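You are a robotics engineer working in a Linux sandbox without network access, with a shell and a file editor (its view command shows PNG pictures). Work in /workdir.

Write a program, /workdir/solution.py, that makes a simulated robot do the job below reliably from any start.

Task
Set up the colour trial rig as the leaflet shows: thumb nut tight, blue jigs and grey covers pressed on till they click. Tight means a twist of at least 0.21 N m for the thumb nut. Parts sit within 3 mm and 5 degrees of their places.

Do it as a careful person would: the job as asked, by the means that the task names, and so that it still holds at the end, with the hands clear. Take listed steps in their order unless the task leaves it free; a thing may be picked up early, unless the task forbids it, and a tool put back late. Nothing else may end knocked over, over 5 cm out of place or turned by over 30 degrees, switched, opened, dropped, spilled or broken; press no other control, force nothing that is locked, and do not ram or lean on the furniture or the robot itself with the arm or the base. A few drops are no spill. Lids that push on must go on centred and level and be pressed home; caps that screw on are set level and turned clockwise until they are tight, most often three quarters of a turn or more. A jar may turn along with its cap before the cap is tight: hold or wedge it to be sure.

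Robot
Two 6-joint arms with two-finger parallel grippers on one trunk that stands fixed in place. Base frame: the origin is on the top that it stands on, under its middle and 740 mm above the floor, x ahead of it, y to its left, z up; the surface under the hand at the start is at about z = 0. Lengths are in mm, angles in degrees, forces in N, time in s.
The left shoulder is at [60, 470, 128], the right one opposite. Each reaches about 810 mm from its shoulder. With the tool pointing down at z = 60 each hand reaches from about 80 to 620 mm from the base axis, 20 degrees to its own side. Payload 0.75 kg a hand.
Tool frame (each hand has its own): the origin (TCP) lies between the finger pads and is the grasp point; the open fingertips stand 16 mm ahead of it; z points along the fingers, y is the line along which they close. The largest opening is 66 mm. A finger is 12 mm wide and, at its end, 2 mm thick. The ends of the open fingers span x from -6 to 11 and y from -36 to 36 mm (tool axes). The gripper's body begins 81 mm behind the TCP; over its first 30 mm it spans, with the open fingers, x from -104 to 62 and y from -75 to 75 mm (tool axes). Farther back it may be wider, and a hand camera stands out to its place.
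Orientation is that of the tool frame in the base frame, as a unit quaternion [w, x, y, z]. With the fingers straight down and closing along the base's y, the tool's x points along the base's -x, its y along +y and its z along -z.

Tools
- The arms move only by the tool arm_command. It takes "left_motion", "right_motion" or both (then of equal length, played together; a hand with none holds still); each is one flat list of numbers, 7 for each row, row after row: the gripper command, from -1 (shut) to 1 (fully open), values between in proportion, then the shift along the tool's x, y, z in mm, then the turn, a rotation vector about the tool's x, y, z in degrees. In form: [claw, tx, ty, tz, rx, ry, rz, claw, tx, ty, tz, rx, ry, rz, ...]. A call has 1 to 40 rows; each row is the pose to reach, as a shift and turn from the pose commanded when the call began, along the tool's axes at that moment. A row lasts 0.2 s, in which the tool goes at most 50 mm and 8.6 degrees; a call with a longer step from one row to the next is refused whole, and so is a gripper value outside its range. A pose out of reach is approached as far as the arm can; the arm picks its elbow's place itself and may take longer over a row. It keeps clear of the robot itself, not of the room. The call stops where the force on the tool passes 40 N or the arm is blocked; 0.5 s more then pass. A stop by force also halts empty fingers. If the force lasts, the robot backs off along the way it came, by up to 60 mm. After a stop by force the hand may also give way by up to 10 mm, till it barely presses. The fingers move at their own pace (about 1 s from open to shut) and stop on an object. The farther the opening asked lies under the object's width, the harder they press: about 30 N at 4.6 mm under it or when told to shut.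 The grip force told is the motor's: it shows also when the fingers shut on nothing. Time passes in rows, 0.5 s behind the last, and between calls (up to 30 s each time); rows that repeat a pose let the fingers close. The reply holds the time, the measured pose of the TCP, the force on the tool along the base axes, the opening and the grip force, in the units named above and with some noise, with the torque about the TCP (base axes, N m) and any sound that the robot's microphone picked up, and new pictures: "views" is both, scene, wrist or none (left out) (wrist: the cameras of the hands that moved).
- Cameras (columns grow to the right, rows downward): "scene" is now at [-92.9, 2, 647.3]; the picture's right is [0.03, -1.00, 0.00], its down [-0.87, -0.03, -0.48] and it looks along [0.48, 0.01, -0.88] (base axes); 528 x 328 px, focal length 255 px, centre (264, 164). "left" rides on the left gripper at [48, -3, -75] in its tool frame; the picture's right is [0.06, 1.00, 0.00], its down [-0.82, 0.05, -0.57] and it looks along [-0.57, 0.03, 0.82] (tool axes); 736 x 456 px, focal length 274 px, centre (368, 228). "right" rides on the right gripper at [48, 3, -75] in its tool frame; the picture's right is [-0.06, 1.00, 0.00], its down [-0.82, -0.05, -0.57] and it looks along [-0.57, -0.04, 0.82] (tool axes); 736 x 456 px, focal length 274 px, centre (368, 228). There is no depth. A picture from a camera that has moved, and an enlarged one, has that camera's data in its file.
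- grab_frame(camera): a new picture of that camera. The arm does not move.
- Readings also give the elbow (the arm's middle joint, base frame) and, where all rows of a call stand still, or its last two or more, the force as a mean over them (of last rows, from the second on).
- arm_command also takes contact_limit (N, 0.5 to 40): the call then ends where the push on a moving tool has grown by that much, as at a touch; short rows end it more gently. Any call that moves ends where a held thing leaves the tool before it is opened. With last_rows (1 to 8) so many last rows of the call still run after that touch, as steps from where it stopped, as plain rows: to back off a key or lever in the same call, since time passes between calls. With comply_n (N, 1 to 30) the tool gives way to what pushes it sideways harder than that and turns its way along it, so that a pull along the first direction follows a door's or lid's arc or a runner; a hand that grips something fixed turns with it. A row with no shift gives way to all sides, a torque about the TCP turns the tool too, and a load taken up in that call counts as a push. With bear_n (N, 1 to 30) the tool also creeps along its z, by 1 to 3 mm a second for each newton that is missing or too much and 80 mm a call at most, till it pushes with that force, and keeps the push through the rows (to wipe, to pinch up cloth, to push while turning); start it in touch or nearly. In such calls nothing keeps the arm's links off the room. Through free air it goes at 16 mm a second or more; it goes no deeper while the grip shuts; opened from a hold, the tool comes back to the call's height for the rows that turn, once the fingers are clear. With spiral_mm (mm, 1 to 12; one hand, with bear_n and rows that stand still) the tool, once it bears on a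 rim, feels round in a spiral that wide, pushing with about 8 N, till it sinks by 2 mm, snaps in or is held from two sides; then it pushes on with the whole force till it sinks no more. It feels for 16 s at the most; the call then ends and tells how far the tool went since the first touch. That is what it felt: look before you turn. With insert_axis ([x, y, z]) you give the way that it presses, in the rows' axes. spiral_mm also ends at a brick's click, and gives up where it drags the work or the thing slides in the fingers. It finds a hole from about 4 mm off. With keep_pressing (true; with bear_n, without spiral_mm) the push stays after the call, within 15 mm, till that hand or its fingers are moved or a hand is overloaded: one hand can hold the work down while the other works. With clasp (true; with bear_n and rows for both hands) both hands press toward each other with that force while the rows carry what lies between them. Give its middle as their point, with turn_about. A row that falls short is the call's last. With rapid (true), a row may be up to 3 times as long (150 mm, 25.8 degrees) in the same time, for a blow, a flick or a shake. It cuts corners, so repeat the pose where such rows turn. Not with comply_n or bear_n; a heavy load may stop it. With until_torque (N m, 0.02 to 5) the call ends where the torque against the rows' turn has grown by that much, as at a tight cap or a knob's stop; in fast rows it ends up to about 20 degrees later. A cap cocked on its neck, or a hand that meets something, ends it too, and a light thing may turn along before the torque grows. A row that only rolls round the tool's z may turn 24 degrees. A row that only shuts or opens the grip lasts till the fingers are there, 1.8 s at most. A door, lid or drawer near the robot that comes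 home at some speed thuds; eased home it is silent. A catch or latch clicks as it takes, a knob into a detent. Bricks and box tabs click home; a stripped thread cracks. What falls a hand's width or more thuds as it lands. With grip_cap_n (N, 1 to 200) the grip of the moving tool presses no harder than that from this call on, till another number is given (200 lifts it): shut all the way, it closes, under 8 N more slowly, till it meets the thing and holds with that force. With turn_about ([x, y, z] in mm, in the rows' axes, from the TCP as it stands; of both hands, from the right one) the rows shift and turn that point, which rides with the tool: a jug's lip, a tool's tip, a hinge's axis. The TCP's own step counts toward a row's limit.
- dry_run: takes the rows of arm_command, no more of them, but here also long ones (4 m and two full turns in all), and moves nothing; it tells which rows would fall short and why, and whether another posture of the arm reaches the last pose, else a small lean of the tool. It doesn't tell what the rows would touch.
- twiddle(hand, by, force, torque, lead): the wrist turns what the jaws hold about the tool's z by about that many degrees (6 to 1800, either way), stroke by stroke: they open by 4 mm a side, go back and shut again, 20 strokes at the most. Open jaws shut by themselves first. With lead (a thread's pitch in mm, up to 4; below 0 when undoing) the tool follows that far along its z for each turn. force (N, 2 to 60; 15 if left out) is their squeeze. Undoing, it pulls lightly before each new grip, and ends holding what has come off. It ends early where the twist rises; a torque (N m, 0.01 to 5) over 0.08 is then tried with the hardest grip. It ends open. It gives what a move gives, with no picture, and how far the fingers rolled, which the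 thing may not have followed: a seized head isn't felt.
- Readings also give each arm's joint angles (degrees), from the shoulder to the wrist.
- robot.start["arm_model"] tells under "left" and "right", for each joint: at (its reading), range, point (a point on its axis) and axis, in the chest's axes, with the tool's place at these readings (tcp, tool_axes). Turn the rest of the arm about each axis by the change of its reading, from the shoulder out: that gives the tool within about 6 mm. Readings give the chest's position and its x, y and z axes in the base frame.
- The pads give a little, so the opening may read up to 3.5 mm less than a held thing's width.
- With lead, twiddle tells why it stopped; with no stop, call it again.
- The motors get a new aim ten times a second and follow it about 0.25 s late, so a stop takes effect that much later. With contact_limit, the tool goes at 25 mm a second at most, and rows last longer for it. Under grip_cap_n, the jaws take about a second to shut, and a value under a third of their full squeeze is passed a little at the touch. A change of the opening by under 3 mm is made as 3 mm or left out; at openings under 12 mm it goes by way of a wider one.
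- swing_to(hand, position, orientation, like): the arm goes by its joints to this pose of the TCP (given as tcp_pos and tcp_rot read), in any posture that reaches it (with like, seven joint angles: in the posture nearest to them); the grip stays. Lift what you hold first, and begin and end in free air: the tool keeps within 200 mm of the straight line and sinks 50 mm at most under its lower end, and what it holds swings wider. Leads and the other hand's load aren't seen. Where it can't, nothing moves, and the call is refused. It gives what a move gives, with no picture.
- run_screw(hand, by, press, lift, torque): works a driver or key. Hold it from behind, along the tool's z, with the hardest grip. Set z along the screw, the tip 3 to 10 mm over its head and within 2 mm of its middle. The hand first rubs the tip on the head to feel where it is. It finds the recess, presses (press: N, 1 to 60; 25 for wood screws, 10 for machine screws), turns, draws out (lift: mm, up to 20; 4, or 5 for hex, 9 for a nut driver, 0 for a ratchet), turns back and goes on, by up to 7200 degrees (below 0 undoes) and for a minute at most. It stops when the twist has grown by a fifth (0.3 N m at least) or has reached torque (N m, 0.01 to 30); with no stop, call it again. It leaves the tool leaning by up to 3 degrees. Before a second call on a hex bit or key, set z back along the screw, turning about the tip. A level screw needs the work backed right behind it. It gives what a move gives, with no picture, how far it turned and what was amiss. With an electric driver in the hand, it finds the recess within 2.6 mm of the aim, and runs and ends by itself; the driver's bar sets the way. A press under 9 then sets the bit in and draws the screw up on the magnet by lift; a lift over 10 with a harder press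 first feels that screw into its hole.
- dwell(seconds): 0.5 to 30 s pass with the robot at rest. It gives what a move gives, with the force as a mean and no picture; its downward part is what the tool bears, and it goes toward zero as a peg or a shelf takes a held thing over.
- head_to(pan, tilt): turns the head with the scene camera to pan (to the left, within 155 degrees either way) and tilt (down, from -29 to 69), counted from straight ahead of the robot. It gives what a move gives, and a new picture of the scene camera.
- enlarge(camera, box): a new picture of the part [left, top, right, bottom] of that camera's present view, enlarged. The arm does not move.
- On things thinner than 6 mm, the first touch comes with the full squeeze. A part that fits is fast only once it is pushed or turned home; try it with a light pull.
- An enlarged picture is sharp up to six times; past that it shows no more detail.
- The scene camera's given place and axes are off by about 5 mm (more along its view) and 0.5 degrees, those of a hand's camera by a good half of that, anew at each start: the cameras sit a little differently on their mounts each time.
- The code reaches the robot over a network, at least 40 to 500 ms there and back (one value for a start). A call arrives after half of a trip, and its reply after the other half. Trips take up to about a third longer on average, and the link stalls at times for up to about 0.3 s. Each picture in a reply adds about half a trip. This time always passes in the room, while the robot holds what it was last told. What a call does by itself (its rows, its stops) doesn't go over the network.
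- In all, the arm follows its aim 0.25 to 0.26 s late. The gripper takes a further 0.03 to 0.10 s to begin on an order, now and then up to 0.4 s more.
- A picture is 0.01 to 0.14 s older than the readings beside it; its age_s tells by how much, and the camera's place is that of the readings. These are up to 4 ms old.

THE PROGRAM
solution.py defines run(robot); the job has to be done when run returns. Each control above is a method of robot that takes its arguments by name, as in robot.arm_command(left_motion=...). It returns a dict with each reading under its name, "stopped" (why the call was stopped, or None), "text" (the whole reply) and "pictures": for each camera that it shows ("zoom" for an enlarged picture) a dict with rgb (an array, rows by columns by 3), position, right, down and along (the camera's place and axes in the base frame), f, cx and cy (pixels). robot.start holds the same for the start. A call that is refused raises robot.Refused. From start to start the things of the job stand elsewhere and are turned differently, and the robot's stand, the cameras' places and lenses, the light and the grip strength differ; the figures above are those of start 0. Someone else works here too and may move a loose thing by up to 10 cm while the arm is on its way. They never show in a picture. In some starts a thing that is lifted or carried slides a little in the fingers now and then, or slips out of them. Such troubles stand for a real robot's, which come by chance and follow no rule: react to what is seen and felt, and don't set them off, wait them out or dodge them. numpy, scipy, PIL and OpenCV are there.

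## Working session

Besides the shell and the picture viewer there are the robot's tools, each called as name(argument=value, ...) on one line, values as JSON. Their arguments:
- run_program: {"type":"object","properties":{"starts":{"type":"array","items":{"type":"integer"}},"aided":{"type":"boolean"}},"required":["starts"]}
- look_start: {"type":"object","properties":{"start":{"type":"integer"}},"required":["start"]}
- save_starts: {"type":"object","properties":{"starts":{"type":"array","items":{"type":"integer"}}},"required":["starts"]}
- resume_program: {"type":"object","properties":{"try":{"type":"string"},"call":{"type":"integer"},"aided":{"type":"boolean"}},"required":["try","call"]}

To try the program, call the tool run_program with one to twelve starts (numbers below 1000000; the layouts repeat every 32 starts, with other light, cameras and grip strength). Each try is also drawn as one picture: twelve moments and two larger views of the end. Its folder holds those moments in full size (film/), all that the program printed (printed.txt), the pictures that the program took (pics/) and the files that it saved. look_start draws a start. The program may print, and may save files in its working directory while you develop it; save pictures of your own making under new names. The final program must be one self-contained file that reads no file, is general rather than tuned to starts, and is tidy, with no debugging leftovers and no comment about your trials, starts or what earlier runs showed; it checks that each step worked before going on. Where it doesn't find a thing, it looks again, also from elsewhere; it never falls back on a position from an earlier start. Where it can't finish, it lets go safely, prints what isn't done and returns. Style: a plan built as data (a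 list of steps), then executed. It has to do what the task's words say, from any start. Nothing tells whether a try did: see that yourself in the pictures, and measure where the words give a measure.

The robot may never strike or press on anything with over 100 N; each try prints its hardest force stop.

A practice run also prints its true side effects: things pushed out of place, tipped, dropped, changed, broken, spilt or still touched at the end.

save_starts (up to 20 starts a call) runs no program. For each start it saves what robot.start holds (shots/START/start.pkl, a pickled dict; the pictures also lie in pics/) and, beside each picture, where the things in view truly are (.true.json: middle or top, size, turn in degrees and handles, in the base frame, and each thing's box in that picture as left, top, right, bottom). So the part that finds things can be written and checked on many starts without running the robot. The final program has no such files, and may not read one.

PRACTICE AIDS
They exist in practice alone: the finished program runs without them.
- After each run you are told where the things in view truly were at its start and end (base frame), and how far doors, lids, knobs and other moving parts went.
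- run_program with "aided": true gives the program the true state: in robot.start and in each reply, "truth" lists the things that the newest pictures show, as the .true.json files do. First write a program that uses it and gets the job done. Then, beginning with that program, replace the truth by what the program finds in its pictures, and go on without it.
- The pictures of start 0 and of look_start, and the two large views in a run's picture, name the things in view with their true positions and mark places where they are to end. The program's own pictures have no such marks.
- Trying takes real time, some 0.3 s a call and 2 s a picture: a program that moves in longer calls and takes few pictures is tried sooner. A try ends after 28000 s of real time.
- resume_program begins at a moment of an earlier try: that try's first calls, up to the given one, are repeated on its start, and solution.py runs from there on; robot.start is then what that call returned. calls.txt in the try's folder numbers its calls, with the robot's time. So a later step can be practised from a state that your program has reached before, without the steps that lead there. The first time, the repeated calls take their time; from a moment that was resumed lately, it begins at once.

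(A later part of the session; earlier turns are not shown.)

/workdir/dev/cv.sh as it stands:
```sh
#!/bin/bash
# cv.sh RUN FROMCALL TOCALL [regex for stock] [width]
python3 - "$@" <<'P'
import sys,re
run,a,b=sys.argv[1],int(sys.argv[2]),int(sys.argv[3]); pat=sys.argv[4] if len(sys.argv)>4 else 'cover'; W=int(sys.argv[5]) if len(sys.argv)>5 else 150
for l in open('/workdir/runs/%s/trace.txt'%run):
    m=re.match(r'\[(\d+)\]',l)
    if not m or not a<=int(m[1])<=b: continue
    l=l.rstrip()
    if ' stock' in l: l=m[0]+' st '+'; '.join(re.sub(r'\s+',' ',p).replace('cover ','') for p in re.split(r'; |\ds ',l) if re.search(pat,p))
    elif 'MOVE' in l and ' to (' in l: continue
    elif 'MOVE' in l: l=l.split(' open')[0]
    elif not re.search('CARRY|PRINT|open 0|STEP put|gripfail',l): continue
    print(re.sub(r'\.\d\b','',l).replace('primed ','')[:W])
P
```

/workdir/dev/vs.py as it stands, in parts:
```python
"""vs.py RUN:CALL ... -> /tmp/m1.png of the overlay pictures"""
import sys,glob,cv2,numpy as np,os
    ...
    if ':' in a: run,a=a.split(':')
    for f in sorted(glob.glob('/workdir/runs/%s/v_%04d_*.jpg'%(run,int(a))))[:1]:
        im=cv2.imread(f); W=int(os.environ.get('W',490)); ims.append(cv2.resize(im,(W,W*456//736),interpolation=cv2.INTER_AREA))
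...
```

```bash
cd /workdir && cp /tmp/src_038/g_planning.py src/g_planning.py && diff -r /tmp/src_038 src; sed -n 140,260p src/e_arm.py; cat dev/harness.py
```

```text
        return A

    def blur(self, mm, degrees):
        spread = np.linalg.inv(self.lever()) * np.repeat((mm, degrees), 3)
        self.doubt[:6, :6] += spread @ spread.T

    def lose_track(self, mm):
        """The robot has changed its command by itself, to about one that holds the tool where it is."""
        self.command = self.tool(self.joints - self.droop(self.q) + self.sag)
        self.doubt[:6, :], self.doubt[:, :6] = 0, 0
        self.blur(mm, mm / 6)

    def learn(self, goal, lead, travel):
        """A Kalman step: a miss is put down to the command having drifted, and to the joints' sag."""
        self.doubt[6:, 6:] += np.diag(np.square(min(travel, 60) * np.array([0, 0.6, 0.6, 0.6, 0.6, 0.2]) / 1000))
        H = np.c_[np.linalg.solve(self.jacobian(self.joints), self.lever()), -np.eye(6)]
        noise = 0.04 + self.dead_band(goal) * np.where(np.abs(lead) == 1, 0.03, 0.8)
        gain = self.doubt @ H.T @ np.linalg.inv(H @ self.doubt @ H.T + np.diag(noise ** 2))
        change = gain @ (self.q - goal)
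        self.doubt -= gain @ H @ self.doubt
        self.command = about(self.shoulder, from_twist(change[:6])) @ self.command
        self.sag += change[6:]

    def dead_band(self, q):
        """How far each joint's aim has to lead before it moves; the shoulder's grows with its load."""
        upper, fore = np.radians(q[1]), np.radians(q[1] + q[2])
        load = 0.66 * np.sin(upper) + 0.115 * np.cos(upper) + 0.355 * np.sin(fore)
        return JOINT_PLAY * [1, max(abs(load), 0.25), 1, 1, 1, 1]

    def droop(self, q):
        """How far the weight of the arm bends each joint away from its aim."""
        upper, fore, T = np.radians(q[1]), np.radians(q[1] + q[2]), self.tool(q)
        by_hand, by_camera = np.cross(T[:3, [2, 0]].T, -UP) @ self.jacobian(q)[3:]
        by_arm = (0, 0.97 * np.sin(upper) + 0.12 * np.cos(upper) + 0.47 * np.sin(fore), 0.35 * np.sin(fore), 0, 0, 0)
        return by_arm + by_hand * (0, 0.1, 0.07, 0.41, -0.3, 0) - by_camera * (0, 0, 0, 0.1, 0, 0.2)

    def follow(self, path, opening=None, free=True, push=(0, 0, 0), rest=1, **options):
        """Goes through true joint angles, aiming past each by the friction and by a wanted push."""
        trail, aims = [self.q] * 3 + list(path), []
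        for q, earlier in zip(path, trail):
            load = np.degrees(np.degrees(self.jacobian(q)[:3].T) @ push / 1000 / JOINT_STIFFNESS)
            lead = np.clip((load if np.any(push) else q - earlier) / 0.04, -1, 1)
            aims.append(self.tool(q - self.offsets - self.droop(q) + self.sag + self.dead_band(q) * lead + load))
        self.send(aims + aims[-1:] * rest, opening, **options)
        if free:
            self.learn(path[-1], lead, np.abs(path[-1] - trail[0])[1:5].max())

    def line(self, T, step=25.0):
        """Joint angles along the straight way to T, slowing down at the end."""
        start = self.pose
        twist = to_twist(inv(start) @ T)
        rows = max(np.linalg.norm(twist[:3]) / step, np.linalg.norm(twist[3:]) / 7)
        path = [self.posture(start @ from_twist(twist * share)) for share in eased(rows)]
        if np.abs(np.diff([self.q] + path, axis=0)).max() > 40:
            raise Trouble("the %s wrist cannot follow" % self.name)
        return path

    def glide(self, T, step=25.0, **options):
        self.follow(self.line(T, step), **options)

    def draw(self, way):
        """Shifts the tool along a straight way, or as much of it as is in reach."""
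        goals = [shift(*(way * share)) @ self.pose for share in np.linspace(1, 0.3, 8)]
        self.glide(next((T for T in goals if self.solve(T, 1.5) is not None), goals[0]), 12)

    def sweep(self, stops, **options):
        """Goes by the joints through a list of postures."""
        path, last = [], self.q
        for q in stops:
            along = [self.tool(p) for p in np.linspace(last, q, 9)]
            steps = np.array([to_twist(inv(a) @ b) for a, b in zip(along, along[1:])])
            rows = 8 * max(np.linalg.norm(steps[:, :3], axis=1).max() / 40, np.linalg.norm(steps[:, 3:], axis=1).max() / 7.5)
            path += [last + (q - last) * share for share in eased(rows)]
            last = q
        self.follow(path, **options)

    def settle(self, T, across, along, tries=4):
        """Corrects the tool's place by the readings, till it is within so many mm across and along the vertical."""
        last = np.inf
        for attempt in range(tries + 4):
            error = self.pose[:3, 3] - T[:3, 3]
            slack = 0 if attempt < tries else 2
            if np.hypot(*error[:2]) < across + slack and abs(error[2]) < along + slack:
                return
            if np.linalg.norm(error) > max(5, 3 * np.linalg.norm(error - last)) and self.force @ unit(error) > 9:
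                break
            last = error
            self.glide(T)
        raise Trouble("the %s hand does not get to its place" % self.name)

    def set_opening(self, opening, most=200):
        self.send([self.command] * 3, opening, grip_cap_n=most)

    def limbs(self):
        """The arm's bulk, as (shape, pose) pairs."""
        frames = self.frames(self.q)
        return [(LIMB, frames[1]), (LIMB, frames[2]), (PALM, frames[-1])]

    def picture(self):
        reply = self.robot.grab_frame(camera=self.name)
        self.listen(reply)
        return reply["pictures"][self.name]

    def holds(self):
        """Whether the load is still between the fingers."""
        self.read(self.robot.dwell(seconds=0.5))
        return self.load is not None and self.width > self.load.origin.grasp.width - 7


def eased(rows):
    """Shares of a way of so many rows, with shorter steps at both ends."""
    if rows < 0.15:
        return np.ones(1)
    count = int(np.ceil(rows))
    steps = np.r_[[0.5] * (count > 1), np.ones(max(count - 1, 1)), 0.45, 0.12]
    return np.cumsum(steps) / steps.sum()


import pickle,os,time,base64,zlib,sys,re,traceback
np.set_printoptions(precision=2,suppress=True,linewidth=190)
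LOG=[]; OUT=open('trace.txt','w'); NCALL=[0]; T00=time.process_time()
def say(*a): print('[%d]'%NCALL[0],*a,file=OUT,flush=True)
class Proxy:
    def __init__(s,r): s.r=r; s.start=r.start; s.Refused=r.Refused; s.truth={}
    def __getattr__(s,n):
        f=getattr(s.r,n)
        def g(**k):
            NCALL[0]+=1; o=f(**k)
            extra={x:o[x] for x in o if not(x.startswith(('left','right','chest','head')) or x in('text','pictures','clock','stopped','truth','taken','stops so far'))}
            if n!='enlarge' and (o.get('stopped') or extra) or 'out of reach' in o['text']: say('   !!',n,o.get('stopped'),extra,'OOR' if 'out of reach' in o['text'] else '')
            if n in('twiddle',) or re.search('click|thud|sound|crack',o['text']): say('   TEXT',' | '.join(l for l in o['text'].split('\n') if not l.startswith(('left_','right_','chest','head ','truth')))[:600])
            if n=='grab_frame' and NCALL[0]<19: say('KEYS',list(o))
            if o.get('truth'): TRUTH[:]=o['truth']
            return o
        return g
TRUTH=[]
def short(T):
    return '(%.1f %.1f %.1f | tilt %.1f yaw %.1f)'%(*T[:3,3],angle_between(T[:3,2],UP),heading(T[:3,0]))
def overlay(tag,view,items):
    im=view.rgb.copy()
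    for shape,T,col in items:
        P=outline(shape,T,view,3.0)[0]
        for u,v in view.project(apply(T,P)): im[int(v),int(u)]=col
    cv2.putText(im,'%d %s'%(NCALL[0],tag),(3,14),0,0.5,(255,255,0),1,cv2.LINE_AA)
    cv2.imwrite('v_%04d_%s.jpg'%(NCALL[0],tag.replace(' ','_')),im[...,::-1],[cv2.IMWRITE_JPEG_QUALITY,88])
def wrapm(cls,name):
    def deco(h):
        f=getattr(cls,name); setattr(cls,name,lambda s,*a,**k:h(f,s,*a,**k))
    return deco
def wrapf(name):
    def deco(h):
        if name in globals(): f=globals()[name]; globals()[name]=lambda *a,**k:h(f,*a,**k)
    return deco
@wrapm(Arm,'follow')
def _(f,s,path,*a,**k):
    try: f(s,path,*a,**k)
    finally:
        G=s.tool(path[-1]); P=s.pose; e=to_twist(inv(G)@P)
        say('  %s n=%d to'%(s.name[0],len(path)),G[:3,3].round(1),'err',(P[:3,3]-G[:3,3]).round(1),'%.1fdeg'%np.linalg.norm(e[3:]),'F',s.force.round(0),'Mz %.2f'%s.moment[2],'w %.1f'%s.width,k.get('push',''))
MOT=[]
@wrapm(Arm,'send')
def _(f,s,aims,*a,**k):
    c=s.command; j=s.joints; r=False
    try: f(s,aims,*a,**k); r=True
    finally: MOT.append(dict(call=NCALL[0],arm=s.name,step=inv(c)@aims[-1],j0=j,j=s.joints,ok=r,stand=s.stand,force=s.force,n=len(aims),load=s.load and s.load.thing.kind.name,clock=s.reply['clock']))
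@wrapm(Arm,'learn')
def _(f,s,goal,lead,travel):
    MOT[-1].update(goal=goal-s.offsets,lead=lead,travel=travel); f(s,goal,lead,travel)
@wrapm(Arm,'set_opening')
def _(f,s,o,*a,**k):
    P=s.pose; r=f(s,o,*a,**k); say('  open %.1f -> %.1f  %.0fN moved'%(o,s.width,s.squeeze),(s.pose[:3,3]-P[:3,3]).round(1)); return r
def listing(s): return [(t.kind.name,t.T,t.seat and t.seat.name,t.merit,t.seen_close) for t in s.things]
@wrapm(Cell,'view')
def _(f,s,arm):
    v=f(s,arm); LOG.append(dict(call=NCALL[0],arm=arm.name,jpg=cv2.imencode('.png',v.rgb)[1],T=v.T,f=v.f,c=v.c,tool=arm.pose,width=arm.width,load=arm.load and (arm.load.thing.kind.name,arm.load.grip),things=listing(s),truth=list(TRUTH),upset=[k.name for k in s.upset])); return v
@wrapm(Cell,'take_stock')
def _(f,s,view,centre=None,radius=np.inf):
    before={t:t.middle for t in s.things}; t0=time.process_time(); r=f(s,view,centre,radius)
    L=[t for t in s.loose() if centre is None or t not in before or np.linalg.norm(t.middle-centre)<radius]
    say(' stock %.1fs'%(time.process_time()-t0),'; '.join('%s %.2f %s t%.0f %s'%(t.kind.name.split()[-1],t.merit,t.middle.round().astype(int),angle_between(t.T[:3,2],UP),'d%.1f'%np.linalg.norm(t.middle-before[t]) if t in before else 'NEW') for t in L),*['GONE '+t.kind.name for t in before if t not in s.things])
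    overlay('stock',view,[(t.shape,t.T,(0,255,0) if t.merit else (255,0,0)) for t in L])
    if centre is None: LOG.append(dict(call=NCALL[0],arm='scene',jpg=cv2.imencode('.jpg',view.rgb,[cv2.IMWRITE_JPEG_QUALITY,97])[1],T=view.T,f=view.f,c=view.c,things=listing(s),upset=[k.name for k in s.upset]))
    return r
FITS=[]
@wrapm(Cell,'refit')
def _(f,s,thing,view,*a,**k):
    F=f(s,thing,view,*a,**k); FITS.append(F); return F
@wrapf('sight')
def _(f,cell,seat,view,expected,sigma):
    FITS.clear(); T=f(cell,seat,view,expected,sigma); F=next((x for x in FITS if x.T is T),FITS[0]); c=seat.thing.shape.centre
    say(' sight',seat.name,'%.2f n=%d'%(F.support,F.count),'NONE' if T is None else 'WIDE' if F is not FITS[0] else '',short(F.T),'moved',(apply(F.T,c)-apply(expected,c)).round(1)); overlay('sight',view,[(seat.thing.shape,F.T,(0,255,0) if T is not None else (255,0,0))]); return T
@wrapm(Cell,'check_grip')
def _(f,s,arm,view,*a,**k):
    g=arm.load.grip
    try: F=f(s,arm,view,*a,**k)
    except Trouble: overlay('gripfail',view,[(arm.load.shape,arm.pose@g,(255,0,0))]); raise
    say(' grip %.2f n=%d'%(F.support,F.count),'change',to_twist(arm.load.grip@inv(g)).round(1)); sc,view.screens=view.screens,[]; overlay('grip',view,[(arm.load.shape,F.T,(0,255,0))]); view.screens=sc; return F
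@wrapm(Cell,'drift')
def _(f,s,view,*a,**k):
    D=f(s,view,*a,**k); say(' drift',to_twist(inv(s.rig.T)@D@s.rig.T).round(2)); return D
@wrapf('next_move')
def _(f,*a,**k):
    t0=time.process_time(); m=f(*a,**k); say('MOVE none') if m is None else say('MOVE %.1fs'%(time.process_time()-t0),m.thing.kind.name,m.thing.middle.round(),m.pick.arm.name,'final' if m.final else 'to %s'%short(m.put.place),'cost %.1f grasp %d'%(m.cost,m.thing.kind.grasps.index(m.pick.grasp)),'open',m.pick.opening,m.put.opening,m.pick.empty.round(0),m.put.loaded.round(0)); return m
@wrapf('carry_out')
def _(f,cell,m):
    if not m.final: say('CARRY',m.thing.kind.name,m.pick.arm.name,'grasp',m.thing.kind.grasps.index(m.pick.grasp),short(m.pick.place),'to',short(m.put.place))
    return f(cell,m)
@wrapf('inspect')
def _(f,cell,seat,*a,**k):
    r=f(cell,seat,*a,**k); say('INSPECT',seat.name,'h %.1f yaw %.1f'%(r,heading(seat.thing.T[:3,0])),[(t['centre'],t['yaw'],t['tilt']) for t in truly(seat.kind.name,seat.thing.middle) if np.linalg.norm(t['centre']-seat.thing.middle)<25]); return r
KINDS={k.name:k for k in list(globals().values()) if isinstance(k,Kind)}
def snapshot(cell,tag,extra=None):
    st=dict(call=NCALL[0],arms=[{k:v for k,v in a.__dict__.items() if k not in('robot','reply','load')} for a in cell.arms],things=listing(cell),clutter=cell.clutter.astype('f2'),at=cell.at_work and cell.at_work.name,upset=[k.name for k in cell.upset],scene_error=cell.scene_error,extra=extra)
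    pickle.dump(st,open('state_%04d_%s.pkl'%(NCALL[0],tag.replace(' ','_')),'wb')); say('== state',tag,'cpu %.0f'%(time.process_time()-T00))
def restore(robot,st,seats):
    cell=Cell.__new__(Cell); cell.robot=robot; cell.arms=[]; cell.sightings=[]; cell.scene=None
    for d in st['arms']: a=Arm.__new__(Arm); a.__dict__.update(d); a.robot=robot; a.load=None; cell.arms.append(a)
    cell.things=[]
    for n,T,seat,merit,close in st['things']:
        t=Thing(KINDS[n],T,merit); t.seen_close=close; cell.things.append(t)
        if seat: t.seat=next(x for x in seats if x.name==seat); t.seat.thing=t
    cell.rig=next(t for t in cell.things if t.kind is BASE); cell.clutter=st['clutter'].astype(float); cell.at_work=next((a for a in cell.arms if a.name==st['at']),None); NCALL[0]=st['call']
    cell.upset={KINDS[n] for n in st['upset']}; cell.scene_error=st['scene_error']
    return cell
def finish(): pickle.dump(MOT,open('mot.pkl','wb')); pickle.dump(LOG,open('log.pkl','wb')); OUT.flush()
STATE=None
def truly(name,near=None):
    L=[t for t in TRUTH if name in t['name']]
    if near is not None: L=sorted(L,key=lambda t:np.linalg.norm(np.array(t['centre'])[:len(near)]-near))[:1]
    return [{k:v for k,v in t.items() if k not in('name','box')} for t in L]

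def wrap_step(name):
    f=globals()[name]
    def g(cell,seat):
        say('STEP',name,seat.name,'cpu %.0f'%(time.process_time()-T00))
        try: f(cell,seat)
        except Exception as e: say('TROUBLE',e,'@',[(x.name,x.lineno) for x in traceback.extract_tb(e.__traceback__) if x.name not in('_','<lambda>','g')][-4:]); raise
        if 0: say('  TRUE',[(t['centre'],t['yaw'],t['tilt'],t['foot_top_z']) for t in truly(seat.kind.name,seat.thing.middle) if np.linalg.norm(t['centre']-seat.thing.middle)<25])
    globals()[name]=g
for n in 'find_rig calibrate make_room put_on run_down tighten turn_round press_home check_rig stand_clear'.split():
    if n in globals(): wrap_step(n)
run0=run; print0=print; NP=[0]
def print(*a,**k):
    if 'file' in k: return print0(*a,**k)
    say('PRINT',*a); NP[0]+=1; t=' '.join(map(str,a))
    if NP[0]<5 or t.startswith(('Not done','The rig')): print0(t[:90])
def run(robot):
    try: run0(Proxy(robot))
    except Exception: say('CRASH',traceback.format_exc()); print0(traceback.format_exc()[-300:])
    finish()
```

```bash
cd /workdir && bash dev/cv.sh 038_start73 560 1200 cover 170 | head -150
```

```text
[565] st 
[567] st 0.89 [ 273 -120 12] t90 d1
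[567] MOVE 0.6s trial jig [127. 108.   8.] left final cost 4 grasp 1
[570] st 
[576]   open 0 -> 10  31N moved [ 0.   0 -0. ]
[600]   open 0 -> 19  13N moved [-0 -0.  -0]
[612]   open 0 -> 19  14N moved [-0.   0  0]
[623]   open 0 -> 18  31N moved [-1.   0.   0]
[632] STEP put_on far left cover cpu 134
[632] CARRY cover right grasp 8 (119 -80 12 | tilt 90 yaw 166) to (147 -27 4 | tilt 22 yaw 30)
[634] st 0.75 [125 -67 13] t90 d2
[640]   open 0 -> 0  19N moved [-0.   1  6]
[640] PRINT Could not put on the far left cover: the cover was missed.
[657] st 0.89 [ 315 -299 14] t91 d2; 0.86 [ 92 -311 13] t90 d0; 0.83 [125 -67 13] t90 d0; 0.82 [ 273 -120 12] t90 d0
[657] STEP put_on far left cover cpu 151
[657] CARRY cover right grasp 9 (120 -82 12 | tilt 90 yaw 165) to (150 -146 4 | tilt 22 yaw 0)
[659] st 0.70 [123 -73 13] t90 d6
[664]   open 0 -> 0  18N moved [0 0 6]
[664] PRINT Could not put on the far left cover: the cover was missed.
[681] st 0.89 [ 314 -298 14] t91 d0; 0.85 [ 92 -311 13] t90 d0; 0.83 [ 273 -120 12] t90 d0; 0.81 [123 -73 13] t90 d0
[681] STEP put_on far left cover cpu 166
[681] CARRY cover left grasp 9 (118 -87 12 | tilt 90 yaw 164) to (150 81 4 | tilt 22 yaw 180)
[683] st 0.84 [120 -76 14] t112 d4
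[683] CARRY cover left grasp 73 (116 -90 19 | tilt 112 yaw 165) to (134 -32 12 | tilt 90 yaw 90)
[685] st 0.86 [120 -75 14] t110 d0
[689]   open 0 -> 28  31N moved [-0 -1.   0]
[698] st 0.84 [149 -31 14] t89 d1
[698] CARRY cover right grasp 9 (98 -325 12 | tilt 89 yaw -155) to (150 -166 4 | tilt 22 yaw 0)
[701] st 0.76 [ 92 -314 13] t90 d3
[705]   open 0 -> 34  31N moved [ 0 -0 -0]
[714] st 0.68 [ 149 -164 16] t0 d3
[714] MOVE 0.2s cover [ 149. -164.   16.] right final cost 6 grasp 7
[716] st 0.00 [ 149 -164 16] t0 d0
[716] MOVE 0.2s cover [ 149. -164.   16.] right final cost 6 grasp 7
[719] st 0.76 [ 147 -164 16] t0 d2
[723]   open 0 -> 23  31N moved [ 0 -0.  -0]
[743]   open 0 -> 23  31N moved [-0.  -0 -2]
[748] STEP put_on near left cover cpu 198
[748] CARRY cover right grasp 9 (329 -295 14 | tilt 90 yaw -79) to (315 -249 4 | tilt 22 yaw -60)
[751] st 0.86 [ 317 -302 14] t96 d5
[755]   open 0 -> 33  30N moved [0.  0 0. ]
[764] st 0.83 [ 313 -250 16] t0 d2
[764] MOVE 0.2s cover [ 313. -250.   16.] right final cost 4 grasp 6
[766] st 0.79 [ 314 -248 16] t0 d2
[770]   open 0 -> 23  31N moved [-0  0 -0]
[793]   open 0 -> 23  31N moved [ 0  0.  -0]
[798] STEP put_on far right cover cpu 216
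[798] CARRY cover left grasp 73 (133 -31 13 | tilt 89 yaw 90) to (150 -48 12 | tilt 90 yaw 180)
[800] st 0.88 [149 -33 13] t90 d1
[807]   open 0 -> 28  30N moved [ 0.  -0  0]
[816] st 0.86 [148 -33 13] t90 d1
[816] CARRY cover right grasp 8 (147 -49 12 | tilt 90 yaw 179) to (147 -27 4 | tilt 22 yaw 30)
[819] st 0.74 [149 -35 12] t90 d1
[827]   open 0 -> 34  31N moved [ 0 -0  0]
[836] st 0.66 [146 -28 16] t0 d2
[836] MOVE 0.4s cover [146. -28.  16.] right final cost 3 grasp 4
[838] st 0.78 [146 -30 15] t0 d1
[842]   open 0 -> 23  31N moved [ 0 -0 -0]
[865]   open 0 -> 23  32N moved [-0 -0  0]
[870] STEP put_on near right cover cpu 359
[870] CARRY cover right grasp 74 (260 -128 12 | tilt 89 yaw 126) to (130 -148 12 | tilt 90 yaw 180)
[872] st 0.89 [ 273 -119 15] t89 d2
[876]   open 0 -> 30  31N moved [-0  0 -0]
[885] st 0.79 [ 127 -133 12] t90 d3
[885] CARRY cover right grasp 8 (126 -148 12 | tilt 90 yaw 178) to (150 -86 4 | tilt 22 yaw 0)
[887] st 0.78 [ 127 -133 13] t91 d0
[891]   open 0 -> 34  31N moved [ 0  0 -0]
[900] st 0.78 [ 152 -118 14] t116 NEW GONE cover
[900] st 0.83 [ 152 -118 14] t116 d0
[900] CARRY cover right grasp 76 (152 -103 21 | tilt 115 yaw 0) to (142 -78 21 | tilt 90 yaw 30)
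[902] st 0.83 [ 153 -120 14] t112 d2
[907]   open 0 -> 33  31N moved [-0 -1 -0]
[916] st 0.69 [ 160 -101 14] t135 d12
[916] CARRY cover right grasp 76 (154 -91 25 | tilt 135 yaw 30) to (135 -92 19 | tilt 112 yaw 90)
[918] st 0.82 [ 159 -101 15] t144 d1
[923]   open 0 -> 33  31N moved [-0  0  0]
[932] st 0.79 [150 -91 14] t111 d0
[932] CARRY cover right grasp 72 (135 -91 19 | tilt 111 yaw 90) to (134 27 12 | tilt 90 yaw 90)
[934] st 0.74 [152 -93 16] t111 d3
[939]   open 0 -> 30  31N moved [-0 -0 -0]
[948] st 0.74 [149 29 13] t90 d3
[948] CARRY cover left grasp 73 (133 29 12 | tilt 90 yaw 89) to (150 43 12 | tilt 90 yaw 0)
[951] st 0.88 [149 32 13] t90 d3
[955]   open 0 -> 28  31N moved [-0  0 -0]
[964] st 0.87 [150 28 13] t90 d1
[964] CARRY cover left grasp 8 (149 43 12 | tilt 90 yaw 0) to (150 141 4 | tilt 22 yaw 180)
[966] st 0.86 [150 26 12] t90 d1
[966] CARRY cover left grasp 70 (149 42 12 | tilt 90 yaw 0) to (157 41 12 | tilt 90 yaw -30)
[968] st 0.88 [150 27 12] t90 d1
[974]   open 0 -> 29  32N moved [-0  0 -0]
[983] st 0.77 [150 27 21] t99 d8
[983] CARRY cover right grasp 8 (157 40 23 | tilt 99 yaw -30) to (147 142 4 | tilt 22 yaw 150)
[986] st 0.77 [148 24 13] t98 d8
[986] CARRY cover right grasp 73 (156 37 15 | tilt 98 yaw -30) to (157 41 12 | tilt 90 yaw -30)
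[988] st 0.80 [149 24 12] t90 d1
[994]   open 0 -> 29  31N moved [ 0 -0  0]
[1003] st 0.80 [152 30 14] t112 d5
[1003] CARRY cover left grasp 70 (159 42 20 | tilt 112 yaw -29) to (163 35 12 | tilt 90 yaw -60)
[1006] st 0.88 [151 33 14] t111 d3
[1010]   open 0 -> 29  31N moved [ 0  0 -0]
[1019] st 0.86 [150 27 13] t90 d1
[1019] CARRY cover right grasp 73 (163 34 12 | tilt 90 yaw -60) to (150 43 12 | tilt 90 yaw 0)
[1022] st 0.76 [150 25 21] t99 d8
[1029]   open 0 -> 0  22N moved [-0  1  3]
[1029] PRINT Could not put on the near right cover: the cover was missed.
[1046] st 0.88 [156 29 13] t90 d11
[1046] STEP put_on near right cover cpu 728
[1046] CARRY cover right grasp 70 (169 37 12 | tilt 90 yaw -59) to (150 43 12 | tilt 90 yaw 0)
[1048] st 0.83 [155 29 13] t90 d0
[1052]   open 0 -> 29  31N moved [ 0.  -0.  -0]
[1061] st 0.79 [149 27 14] t112 d2
[1061] CARRY cover left grasp 70 (148 41 20 | tilt 112 yaw 0) to (163 19 12 | tilt 90 yaw -120)
[1064] st 0.84 [150 27 14] t112 d1
[1071]   open 0 -> 29  31N moved [0 0 0. ]
[1080] st 0.76 [151 29 21] t99 d8
[1080] CARRY cover left grasp 9 (164 21 23 | tilt 99 yaw -119) to (150 141 4 | tilt 22 yaw 180)
[1082] st 0.85 [149 30 13] t90 d8
[1082] CARRY cover right grasp 73 (162 22 12 | tilt 90 yaw -120) to (150 43 12 | tilt 90 yaw 0)
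[1086] st 0.75 [150 28 21] t100 d8
[1091]   open 0 -> 30  31N moved [ 0  0.  -0]
[1100] st 0.75 [151 19 14] t112 d6
[1100] CARRY cover left grasp 73 (150 33 19 | tilt 112 yaw 0) to (142 41 12 | tilt 90 yaw 30)
[1103] st 0.89 [151 22 14] t111 d2
[1107]   open 0 -> 28  31N moved [0 0 0]
[1116] st 0.87 [150 29 13] t90 d1
[1116] CARRY cover right grasp 9 (141 42 12 | tilt 90 yaw 30) to (150 -86 4 | tilt 22 yaw 0)
[1119] st 0.80 [151 25 13] t90 d4
[1123]   open 0 -> 0  22N moved [1 2 4]
[1123] PRINT Could not put on the near right cover: the cover was missed.
[1140] st 0.87 [144 43 13] t90 d19
[1140] STEP put_on near right cover cpu 861
[1140] CARRY cover left grasp 9 (135 56 12 | tilt 90 yaw 30) to (167 162 4 | tilt 22 yaw 150)
[1142] st 0.83 [143 44 13] t90 d1
[1146]   open 0 -> 34  31N moved [-0  0  0]
[1155] st 0.85 [168 165 15] t0 d1
[1155] MOVE 0.1s cover [168. 165.  15.] left final cost 2 grasp 4
[1157] st 0.84 [168 165 15] t0 d0
[1161]   open 0 -> 23  31N moved [-0  0 -0]
[1182]   open 0 -> 23  31N moved [-0 -0  0]
[1194] PRINT The rig is set up.
```

```bash
cd /workdir && cat > dev/crop.py <<'E'
"""crop.py RUN:CALL ... -> /tmp/m1.png: the overlay pictures cropped round the green outline"""
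import sys,glob,cv2,numpy as np,os
ims=[]; run=None; S=int(os.environ.get('S',75)); W=int(os.environ.get('W',330))
for a in sys.argv[1:]:
    if ':' in a: run,a=a.split(':')
    for f in sorted(glob.glob('/workdir/runs/%s/v_%04d_*.jpg'%(run,int(a))))[:1]:
        im=cv2.imread(f); b,g,r=np.moveaxis(im.astype(int),2,0); m=(g-r>60)&(g-b>60); ys,xs=np.nonzero(m)
        if len(xs):
            d=np.hypot(xs-368,ys-200); k=d<np.percentile(d,30)+70; x,y=int(np.median(xs[k])),int(np.median(ys[k]))
        else: x,y=368,200
        p=cv2.copyMakeBorder(im,S,S,S,S,0)[y:y+2*S,x:x+2*S]; p=cv2.resize(p,(W,W),interpolation=cv2.INTER_CUBIC); cv2.putText(p,a,(3,16),0,0.6,(0,255,255),1,cv2.LINE_AA); ims.append(p)
C=int(os.environ.get('C',4)); ims+=[np.zeros_like(ims[0])]*(-len(ims)%C)
cv2.imwrite('/tmp/m1.png',np.vstack([np.hstack(ims[i:i+C]) for i in range(0,len(ims),C)]))
E
python3 dev/crop.py 038_start73:634 659 683 685 966 983 986 1022 1080 1086 1116 1119; cat src/h_survey.py
```

```text
# --------------------------------------------------------------------------
# Finding things: a picture is laid flat on the table and matched by colour
# --------------------------------------------------------------------------

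CELL = 2.0
GRID = np.stack(np.meshgrid(np.arange(-60, 780, CELL), np.arange(-900, 760, CELL), [0.0], indexing="ij"), -1)[:, :, 0]
BENCH = (GRID[..., 1] > -740) & (GRID[..., 1] < 560)
FAR_EDGE = 196  # of the table, from the foot of the leaflet
BLACK, ORANGE = (-3, -0.55, 0, 0.35, 0, 0.22), (-1.2, 0.6, 0.2, 0.9, -0.25, 0.45)
PALETTE = {  # ranges of brightness, red over green and blue over green, counted from the table's
    "table": [(-0.9, 0.45, -0.06, 0.035, -0.06, 0.04)],
    "base": [(-1.2, -0.25, -0.2, -0.025, 0.06, 0.24)],
    "paper": [(-0.25, 0.8, 0.07, 0.17, -0.02, 0.075)],
    "white": [(0, 0.8, 0.07, 0.32, -0.02, 0.07)],
    "steel": [(-0.55, 0.8, 0.035, 0.15, 0.025, 0.12)],
    "cover": [(-0.7, 0.7, 0, 0.17, 0.085, 0.2), (-1.1, -0.3, -0.06, 0.17, 0.065, 0.2)],
    "red": [(-1.8, 0.2, 0.8, 2.2, -0.1, 0.35)],
    "yellow": [(-1.6, 0.4, 0.12, 0.55, -2, -0.3)],
    "brass": [(-1.8, -0.2, 0.12, 0.55, -1.3, -0.2), (0.05, 1.2, 0.03, 0.5, -1, -0.08)],
    "jig": [(-1.2, 0.4, -0.3, 0.3, 0.24, 0.7), ORANGE],
    "stem": [BLACK, ORANGE],
    "black": [BLACK],
}
ZOOM = 4
TILES = [[132 * i, 41 + 82 * j, 132 * i + 132, 123 + 82 * j] for j in range(3) for i in range(4)]


def stitched(overview, tiles):
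    """One sharp picture from an overview and enlarged parts of it, in the overview's colours."""
    rgb = cv2.resize(overview["rgb"], None, fx=ZOOM, fy=ZOOM, interpolation=cv2.INTER_CUBIC)
    for (left, top, right, bottom), tile in zip(TILES, tiles):
        coarse = overview["rgb"][top:bottom, left:right].astype(np.float32)
        small = cv2.resize(tile["rgb"], coarse.shape[1::-1], interpolation=cv2.INTER_AREA).astype(np.float32)
        ratio = (cv2.GaussianBlur(coarse, (0, 0), 9) + 8) / (cv2.GaussianBlur(small, (0, 0), 9) + 8)
        size = ((right - left) * ZOOM, (bottom - top) * ZOOM)
        sharp = (cv2.resize(tile["rgb"], size, interpolation=cv2.INTER_AREA) + 8.0) * cv2.resize(ratio, size) - 8
        rgb[top * ZOOM:bottom * ZOOM, left * ZOOM:right * ZOOM] = np.clip(sharp, 0, 255)
    return dict(overview, rgb=rgb, **{key: overview[key] * ZOOM for key in ("f", "cx", "cy")})


def grown(mask, mm):
    size = 2 * int(round(mm / CELL)) + 1
    return cv2.dilate(mask.astype(np.uint8), cv2.getStructuringElement(cv2.MORPH_ELLIPSE, (size, size))) > 0


def window(image, corner, size):
    """A part of a map, with zeros where it reaches over the map's edge."""
    out = np.zeros(size, np.float32)
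    low, high = np.clip(corner, 0, image.shape), np.clip(corner + size, 0, image.shape)
    if np.all(high > low):
        a, b = low - corner, high - corner
        out[a[0]:b[0], a[1]:b[1]] = image[low[0]:high[0], low[1]:high[1]]
    return out


class Ground:
    """What a loose thing may lie on: the table, the top of the base, or the shield once it is in place."""

    def __init__(self, things):
        plates = [t for t in things if t.kind is BASE or (t.kind is SHIELD and t.seat)]
        self.plates = [(inv(t.T), t.shape.solids[0].high[0], apply(t.T, t.shape.solids[0].high)[2]) for t in plates]

    def under(self, points, margin):
        """The height of the ground under each point; the plates count as wider by the margin."""
        return np.max([top * (np.abs(apply(back, points)[..., :2]).max(-1) < half + margin)
                       for back, half, top in self.plates] or [np.zeros(np.shape(points)[:-1])], 0)

    def depth(self, points):
        """How far the deepest of some points lies in the ground."""
        return (self.under(points, -3) - points[:, 2]).max()

    def along(self, eye, seed, height):
        """Where on the ground a thing can lie whose middle, of that height, shows in front of a point of the table."""
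        spots = [seed + (eye - seed) * (level + height) / eye[2] - height * UP for level in [0] + [p[2] for p in self.plates]]
        return [spot for spot in spots if self.under(spot, -10) - 1 < spot[2] < self.under(spot, 5) + 1]


class Overhead:
    """A view laid flat on the table: where each material's colour shows, and what is accounted for."""

    def __init__(self, view, known=()):
        self.view, self.ground = view, Ground(known)
        pixels = view.project(GRID)
        self.edge = next((t.T[0, 3] + FAR_EDGE for t in known if t.kind is LEAFLET), 730)
        self.open = view.shows(pixels) & (view.depth(GRID) > 20) & (GRID[..., 0] < self.edge - 4)
        for shape, T in view.screens:
            self.open &= ~grown(self.painted(shape, T) > 0, 6)
        colours = view.sample(colour_of(view.rgb), pixels)
        bare = self.open & BENCH & (GRID[..., 0] > 60)
        for thing in known:
            bare &= self.painted(thing.shape, thing.T) == 0
        colours -= self.table_colour(colours[bare if bare.any() else BENCH])
        self.maps = {tag: np.any([cv2.inRange(colours, r[::2], r[1::2]) for r in ranges], 0) & self.open
                     for tag, ranges in PALETTE.items()}
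        self.odd = self.open & ~self.maps["table"]
        for thing in known:
            self.account_for(thing)

    @staticmethod
    def table_colour(colours):
        """The commonest greenish colour."""
        colours = colours[::max(len(colours) // 3000, 1)]
        green = colours[colours[:, 1] <= np.percentile(colours[:, 1], 70)]
        crowd = cKDTree(green[:, 1:]).query_ball_point(green[:, 1:], 0.02, return_length=True)
        return np.median(green[np.abs(green[:, 1:] - green[crowd.argmax(), 1:]).max(1) < 0.04], 0)

    def cast(self, points):
        """The map cells (row, column) on which points show."""
        eye = self.view.eye
        flat = eye[:2] + (points[..., :2] - eye[:2]) * eye[2] / np.maximum(eye[2] - points[..., 2:], 0.12 * eye[2])
        return (flat - GRID[0, 0, :2]) / CELL

    def painted(self, shape, T, corner=(0, 0), size=GRID.shape[:2]):
        """For each cell the number of the shape's solid that shows there, or 0."""
        image = np.zeros(size, np.uint8)
        eye = apply(inv(T), self.view.eye)
        for k in np.argsort([-np.linalg.norm(s.centre - eye) for s in shape.solids]):
            cells = (self.cast(apply(T, shape.solids[k].points)) - corner)[:, ::-1]
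            hull = cv2.convexHull(cells.astype(np.float32))[:, 0]
            hull -= 0.45 * unit(hull - hull.mean(0))
            cv2.fillConvexPoly(image, np.rint(hull * 16).astype(np.int32), int(k) + 1, shift=4)
        return image

    def account_for(self, thing):
        """Takes a thing's own colours off the maps; what lies on top of it stays."""
        image, tags = self.painted(thing.shape, thing.T), [s.tag for s in thing.shape.solids]
        near = grown(image > 0, 4)
        own = np.zeros_like(near)
        for tag in set(tags):
            own |= self.maps[tag] & grown(np.isin(image, 1 + np.flatnonzero(np.array(tags) == tag)), 4)
        own = near & grown(own, 2) if thing.kind is not LEAFLET else near
        self.maps = {tag: image & ~own for tag, image in self.maps.items()}
        self.odd &= ~own

    def evidence(self, kind):
        """For each of a kind's materials, and for its surroundings, what each cell says for or against it."""
        against = -0.4 * self.odd - self.maps["table"]
        layers = {s.tag: np.where(self.maps[s.tag], 1, against / (2 if s.tag == "steel" else 1)) for s in kind.shape.solids}
        layers["around"] = -0.7 * self.maps[kind.colour]
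        layers["decides"] = self.odd | self.maps["table"]
        return {name: layer.astype(np.float32) for name, layer in layers.items()}

    def match(self, kind, T, reach, evidence):
        """Slides a thing over the map by up to reach. Returns the best score (1 at most) and pose."""
        cells = np.clip(self.cast(apply(T, kind.shape.points)), -20, np.array(GRID.shape[:2]) + 20)
        corner = np.floor(cells.min(0)).astype(int) - 5
        size, slack = np.ceil(cells.max(0)).astype(int) + 6 - corner, int(reach / CELL)
        image, tags = self.painted(kind.shape, T, corner, size), np.array([""] + [s.tag for s in kind.shape.solids])

        def total(name, mask):
            return cv2.matchTemplate(window(evidence[name], corner - slack, size + 2 * slack),
                                     mask.astype(np.float32), cv2.TM_CCORR)

        scores = sum(total(tag, (tags == tag)[image]) for tag in set(tags[1:]))
        scores += total("around", grown(image > 0, 8) & ~grown(image > 0, 2))
        scores /= 0.7 * total("decides", image > 0) + 0.3 * np.count_nonzero(image) + 1
        best = np.unravel_index(scores.argmax(), scores.shape)
        eye, middle = self.view.eye, apply(T, kind.shape.centre)
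        return scores[best], shift(*(np.array(best) - slack) * CELL * (1 - middle[2] / eye[2])) @ T

    def refutes(self, thing):
        """Whether the view shows that a thing is not at its place."""
        image = self.painted(thing.shape, thing.T) > 0
        return np.count_nonzero(image & self.maps["table"]) > 0.25 * np.count_nonzero(image)

    def seeds(self, kind, region):
        """Points of the table on which the kind's colour shows."""
        spread = kind.shape.radius / 4 / CELL
        density = cv2.GaussianBlur((self.maps[kind.colour] & region).astype(np.float32), (0, 0), spread)
        peaks = (density == ndimage.maximum_filter(density, int(2 * spread) * 2 + 1)) & (density > 0.12)
        chosen = []
        for point in GRID[peaks][np.argsort(-density[peaks])][:400]:
            if all(np.linalg.norm(point - other) > 0.6 * kind.shape.radius for other in chosen):
                chosen.append(point)
        return chosen[:30]

    def guesses(self, kind, region, tilts):
        """Likely poses of things of a kind, as (score, pose): a few for each seed and way of lying."""
        evidence, eye, radius, found = self.evidence(kind), self.view.eye, kind.shape.radius, []

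        def best(T, yaws, reach):
            middle = apply(T, kind.shape.centre)
            return max((self.match(kind, about(middle, rz(yaw)) @ T, reach, evidence) for yaw in yaws),
                       key=lambda option: option[0])

        lies = [(tilt, toppled(tilt, kind.shape)) for tilt in tilts]
        starts = [(tilt, shift(*spot) @ T) for seed in self.seeds(kind, region) for tilt, T in lies
                  for spot in self.ground.along(eye, seed, apply(T, kind.shape.centre)[2])]
        for tilt, T in starts:
            step = 2.5 if kind in FIXTURES else 15
            yaws = np.arange(-10, 11, step) if kind in FIXTURES else np.arange(0, 360 / (1 if tilt % 180 else len(kind.turns)), step)
            score, T = best(T, yaws, 0.7 * radius + 8)
            for turn in (0, 180) if kind is COVER and tilt else (0,):
                T = about(apply(T, kind.shape.centre), rz(turn)) @ T
                for _ in range(4 if kind in FIXTURES else 2):
                    score, T = best(T, (0, -step / 3, step / 3) if len(yaws) > 1 else (0,), radius / 6 + 2)
                if score > 0.2 and not any(np.all(np.abs(to_twist(inv(T) @ other)) < 4) for _, other in found):
                    found.append((score, T))
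        return found

    def clutter(self, things):
        """Points on whatever else may stand on the table, as high as its outline in the picture allows."""
        beyond = (GRID[..., 0] > self.edge - 20) | ~self.view.shows(self.view.project(GRID))
        odd = self.odd & ~self.maps["yellow"] & ~beyond
        for thing in things:
            odd &= ~grown(self.painted(thing.shape, thing.T) > 0, 24)
        odd = cv2.morphologyEx(odd.astype(np.uint8), cv2.MORPH_OPEN, np.ones((3, 3), np.uint8))
        points, columns = GRID[::3, ::3][odd[::3, ::3] > 0], []
        odd = np.pad(grown(odd, 4) | beyond, 1, constant_values=True)
        for height in range(0, 270, 8):
            cells = np.rint(self.cast(points + height * UP)).astype(int) + 1
            points = points[odd[tuple(np.clip(cells, 0, np.array(odd.shape) - 1).T)]]
            columns.append(points + (height + 4) * UP)
        return np.vstack(columns)


FLAT, LOOSE = (5, 5, 0.5, 0.4, 0.4, 8), (6, 6, 5, 7, 7, 8)


def nearer(shape, T, eye, height):
    """The pose drawn toward the eye, till it lies so much higher."""
    way = eye - apply(T, shape.centre)
    return shift(*way * height / way[2]) @ T


def lifted(shape, T, eye, ground, supports):
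    """The pose drawn toward the eye till the shape no longer sinks into the ground or other things."""
    for height in range(0, 90, 2):
        there = nearer(shape, T, eye, height)
        points = apply(there, shape.cloud[::4])
        if ground.depth(points) < 1.5 and all(other.gap(apply(inv(place), points), 0) > -3.6 for other, place in supports):
            return there
    return T


def fitted(kind, T, view, things):
    """Fits a guess to the picture's edges: as it would lie on the ground, or else leaning, perhaps on other things."""
    shape, middle, ground = kind.shape, apply(T, kind.shape.centre), Ground(things)
    reach = int(np.clip(7 * view.f / np.linalg.norm(middle - view.eye), 7, 16))
    reaches = (reach, int(0.7 * reach), 5, 4, 3, 3)
    near = [(t.shape, t.T) for t in things if np.linalg.norm(t.middle - middle) < t.shape.radius + shape.radius + 60]
    best = fit(shape, T, [view], FLAT, reaches, near)
    if kind in PARTS and best.support < 0.75:
        best = max(best, fit(shape, slid(shape, T, view, 9, near), [view], FLAT, reaches, near), key=lambda f: f.support)
    steady = kind.is_usual(T) or (shape.round and kind.lie(T) == 180)
    free = steady and all(other.gap(apply(inv(place) @ T, shape.cloud), 9) > 8 for other, place in near)
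    if kind in FIXTURES or best.support > 0.93 or free:
        return best

    def leaning(T):
        for _ in range(2):
            found = fit(shape, lifted(shape, T, view.eye, ground, near), [view], LOOSE, reaches, near)
            T = found.T
        depth = ground.depth(apply(T, shape.cloud))
        found.T, found.support = nearer(shape, T, view.eye, max(depth, 0)), found.support * (depth < 3)
        return found

    options = [leaning(T)]
    if max(best.support, options[0].support) < 0.65 and steady:
        options += [leaning(slid(shape, about(middle, rz(way) @ rx(20) @ rz(-way)) @ T, view, 12, near))
                    for way in range(0, 360, 45)]
    other = max(options, key=lambda found: found.support * min(found.count / best.count, 1) if best.count else 0)
    return other if other.support > best.support + 0.04 else best


class Guess:
    """A pose that a thing may have. It counts as rated once it is fitted beside all the things found so far."""

    def __init__(self, kind, T, merit, expected=False):
        self.kind, self.T, self.merit, self.expected = kind, T, merit, expected
        self.rated, self.edges = None, 0.0

    def distance(self, other):
        centre = self.kind.shape.centre
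        return np.linalg.norm(apply(self.T, centre) - apply(other.T, centre)) if other.kind is self.kind else np.inf

    def rate(self, flat, evidence, things):
        """Shiny things take on the table's colour, so for one that is expected a clear outline is enough."""
        kind, self.merit, self.rated = self.kind, 0.0, len(things)
        if self.expected or flat.match(kind, self.T, 8, evidence)[0] > 0.2:
            found = fitted(kind, self.T, flat.view, things)
            score = flat.match(kind, found.T, 2, evidence)[0]
            score = max(score, 0.45) if self.expected and found.support * min(found.count / 50, 1) > 0.7 else score
            if score > 0.2:
                self.merit = 0.4 * score + 0.6 * found.support - (0 if self.expected or kind.is_usual(found.T) else 0.04)
                self.T, self.edges = found.T, found.count * (found.support - 0.6)


def find(flat, wanted, known, region=BENCH, upset=(), hints=()):
    """Finds up to wanted[kind] things beside the known ones; hints are things that are expected.
    Only kinds in upset may lie in unusual ways; of two good readings of one, that with more edges for it wins."""
    guesses = [Guess(thing.kind, thing.T, 2, True) for thing in hints]
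    guesses += [Guess(kind, T, 0.5 + score / 2) for kind in wanted if wanted[kind]
                for score, T in flat.guesses(kind, region, kind.tilts if kind in upset else kind.usual)]
    evidence, found = functools.lru_cache(None)(lambda kind, count: flat.evidence(kind)), []
    while True:
        guesses = [g for g in guesses if g.merit >= (0.5 if g.kind in FIXTURES else 0.6)
                   and sum(t.kind is g.kind for t in found) < wanted[g.kind] and all(g.distance(t) > 14 for t in found)]
        if not guesses:
            return found
        first = max(guesses, key=lambda g: g.merit)
        rivals = [g for g in guesses if g.kind in upset and g.distance(first) < 14 and g.merit > first.merit - 0.1]
        stale = next((g for g in [first] + rivals if g.rated != len(known + found)), None)
        if stale:
            stale.rate(flat, evidence(stale.kind, len(found)), known + found)
        else:
            best = max([first] + rivals, key=lambda g: g.edges)
            found.append(Thing(best.kind, best.T, best.merit))
            flat.account_for(found[-1])
```

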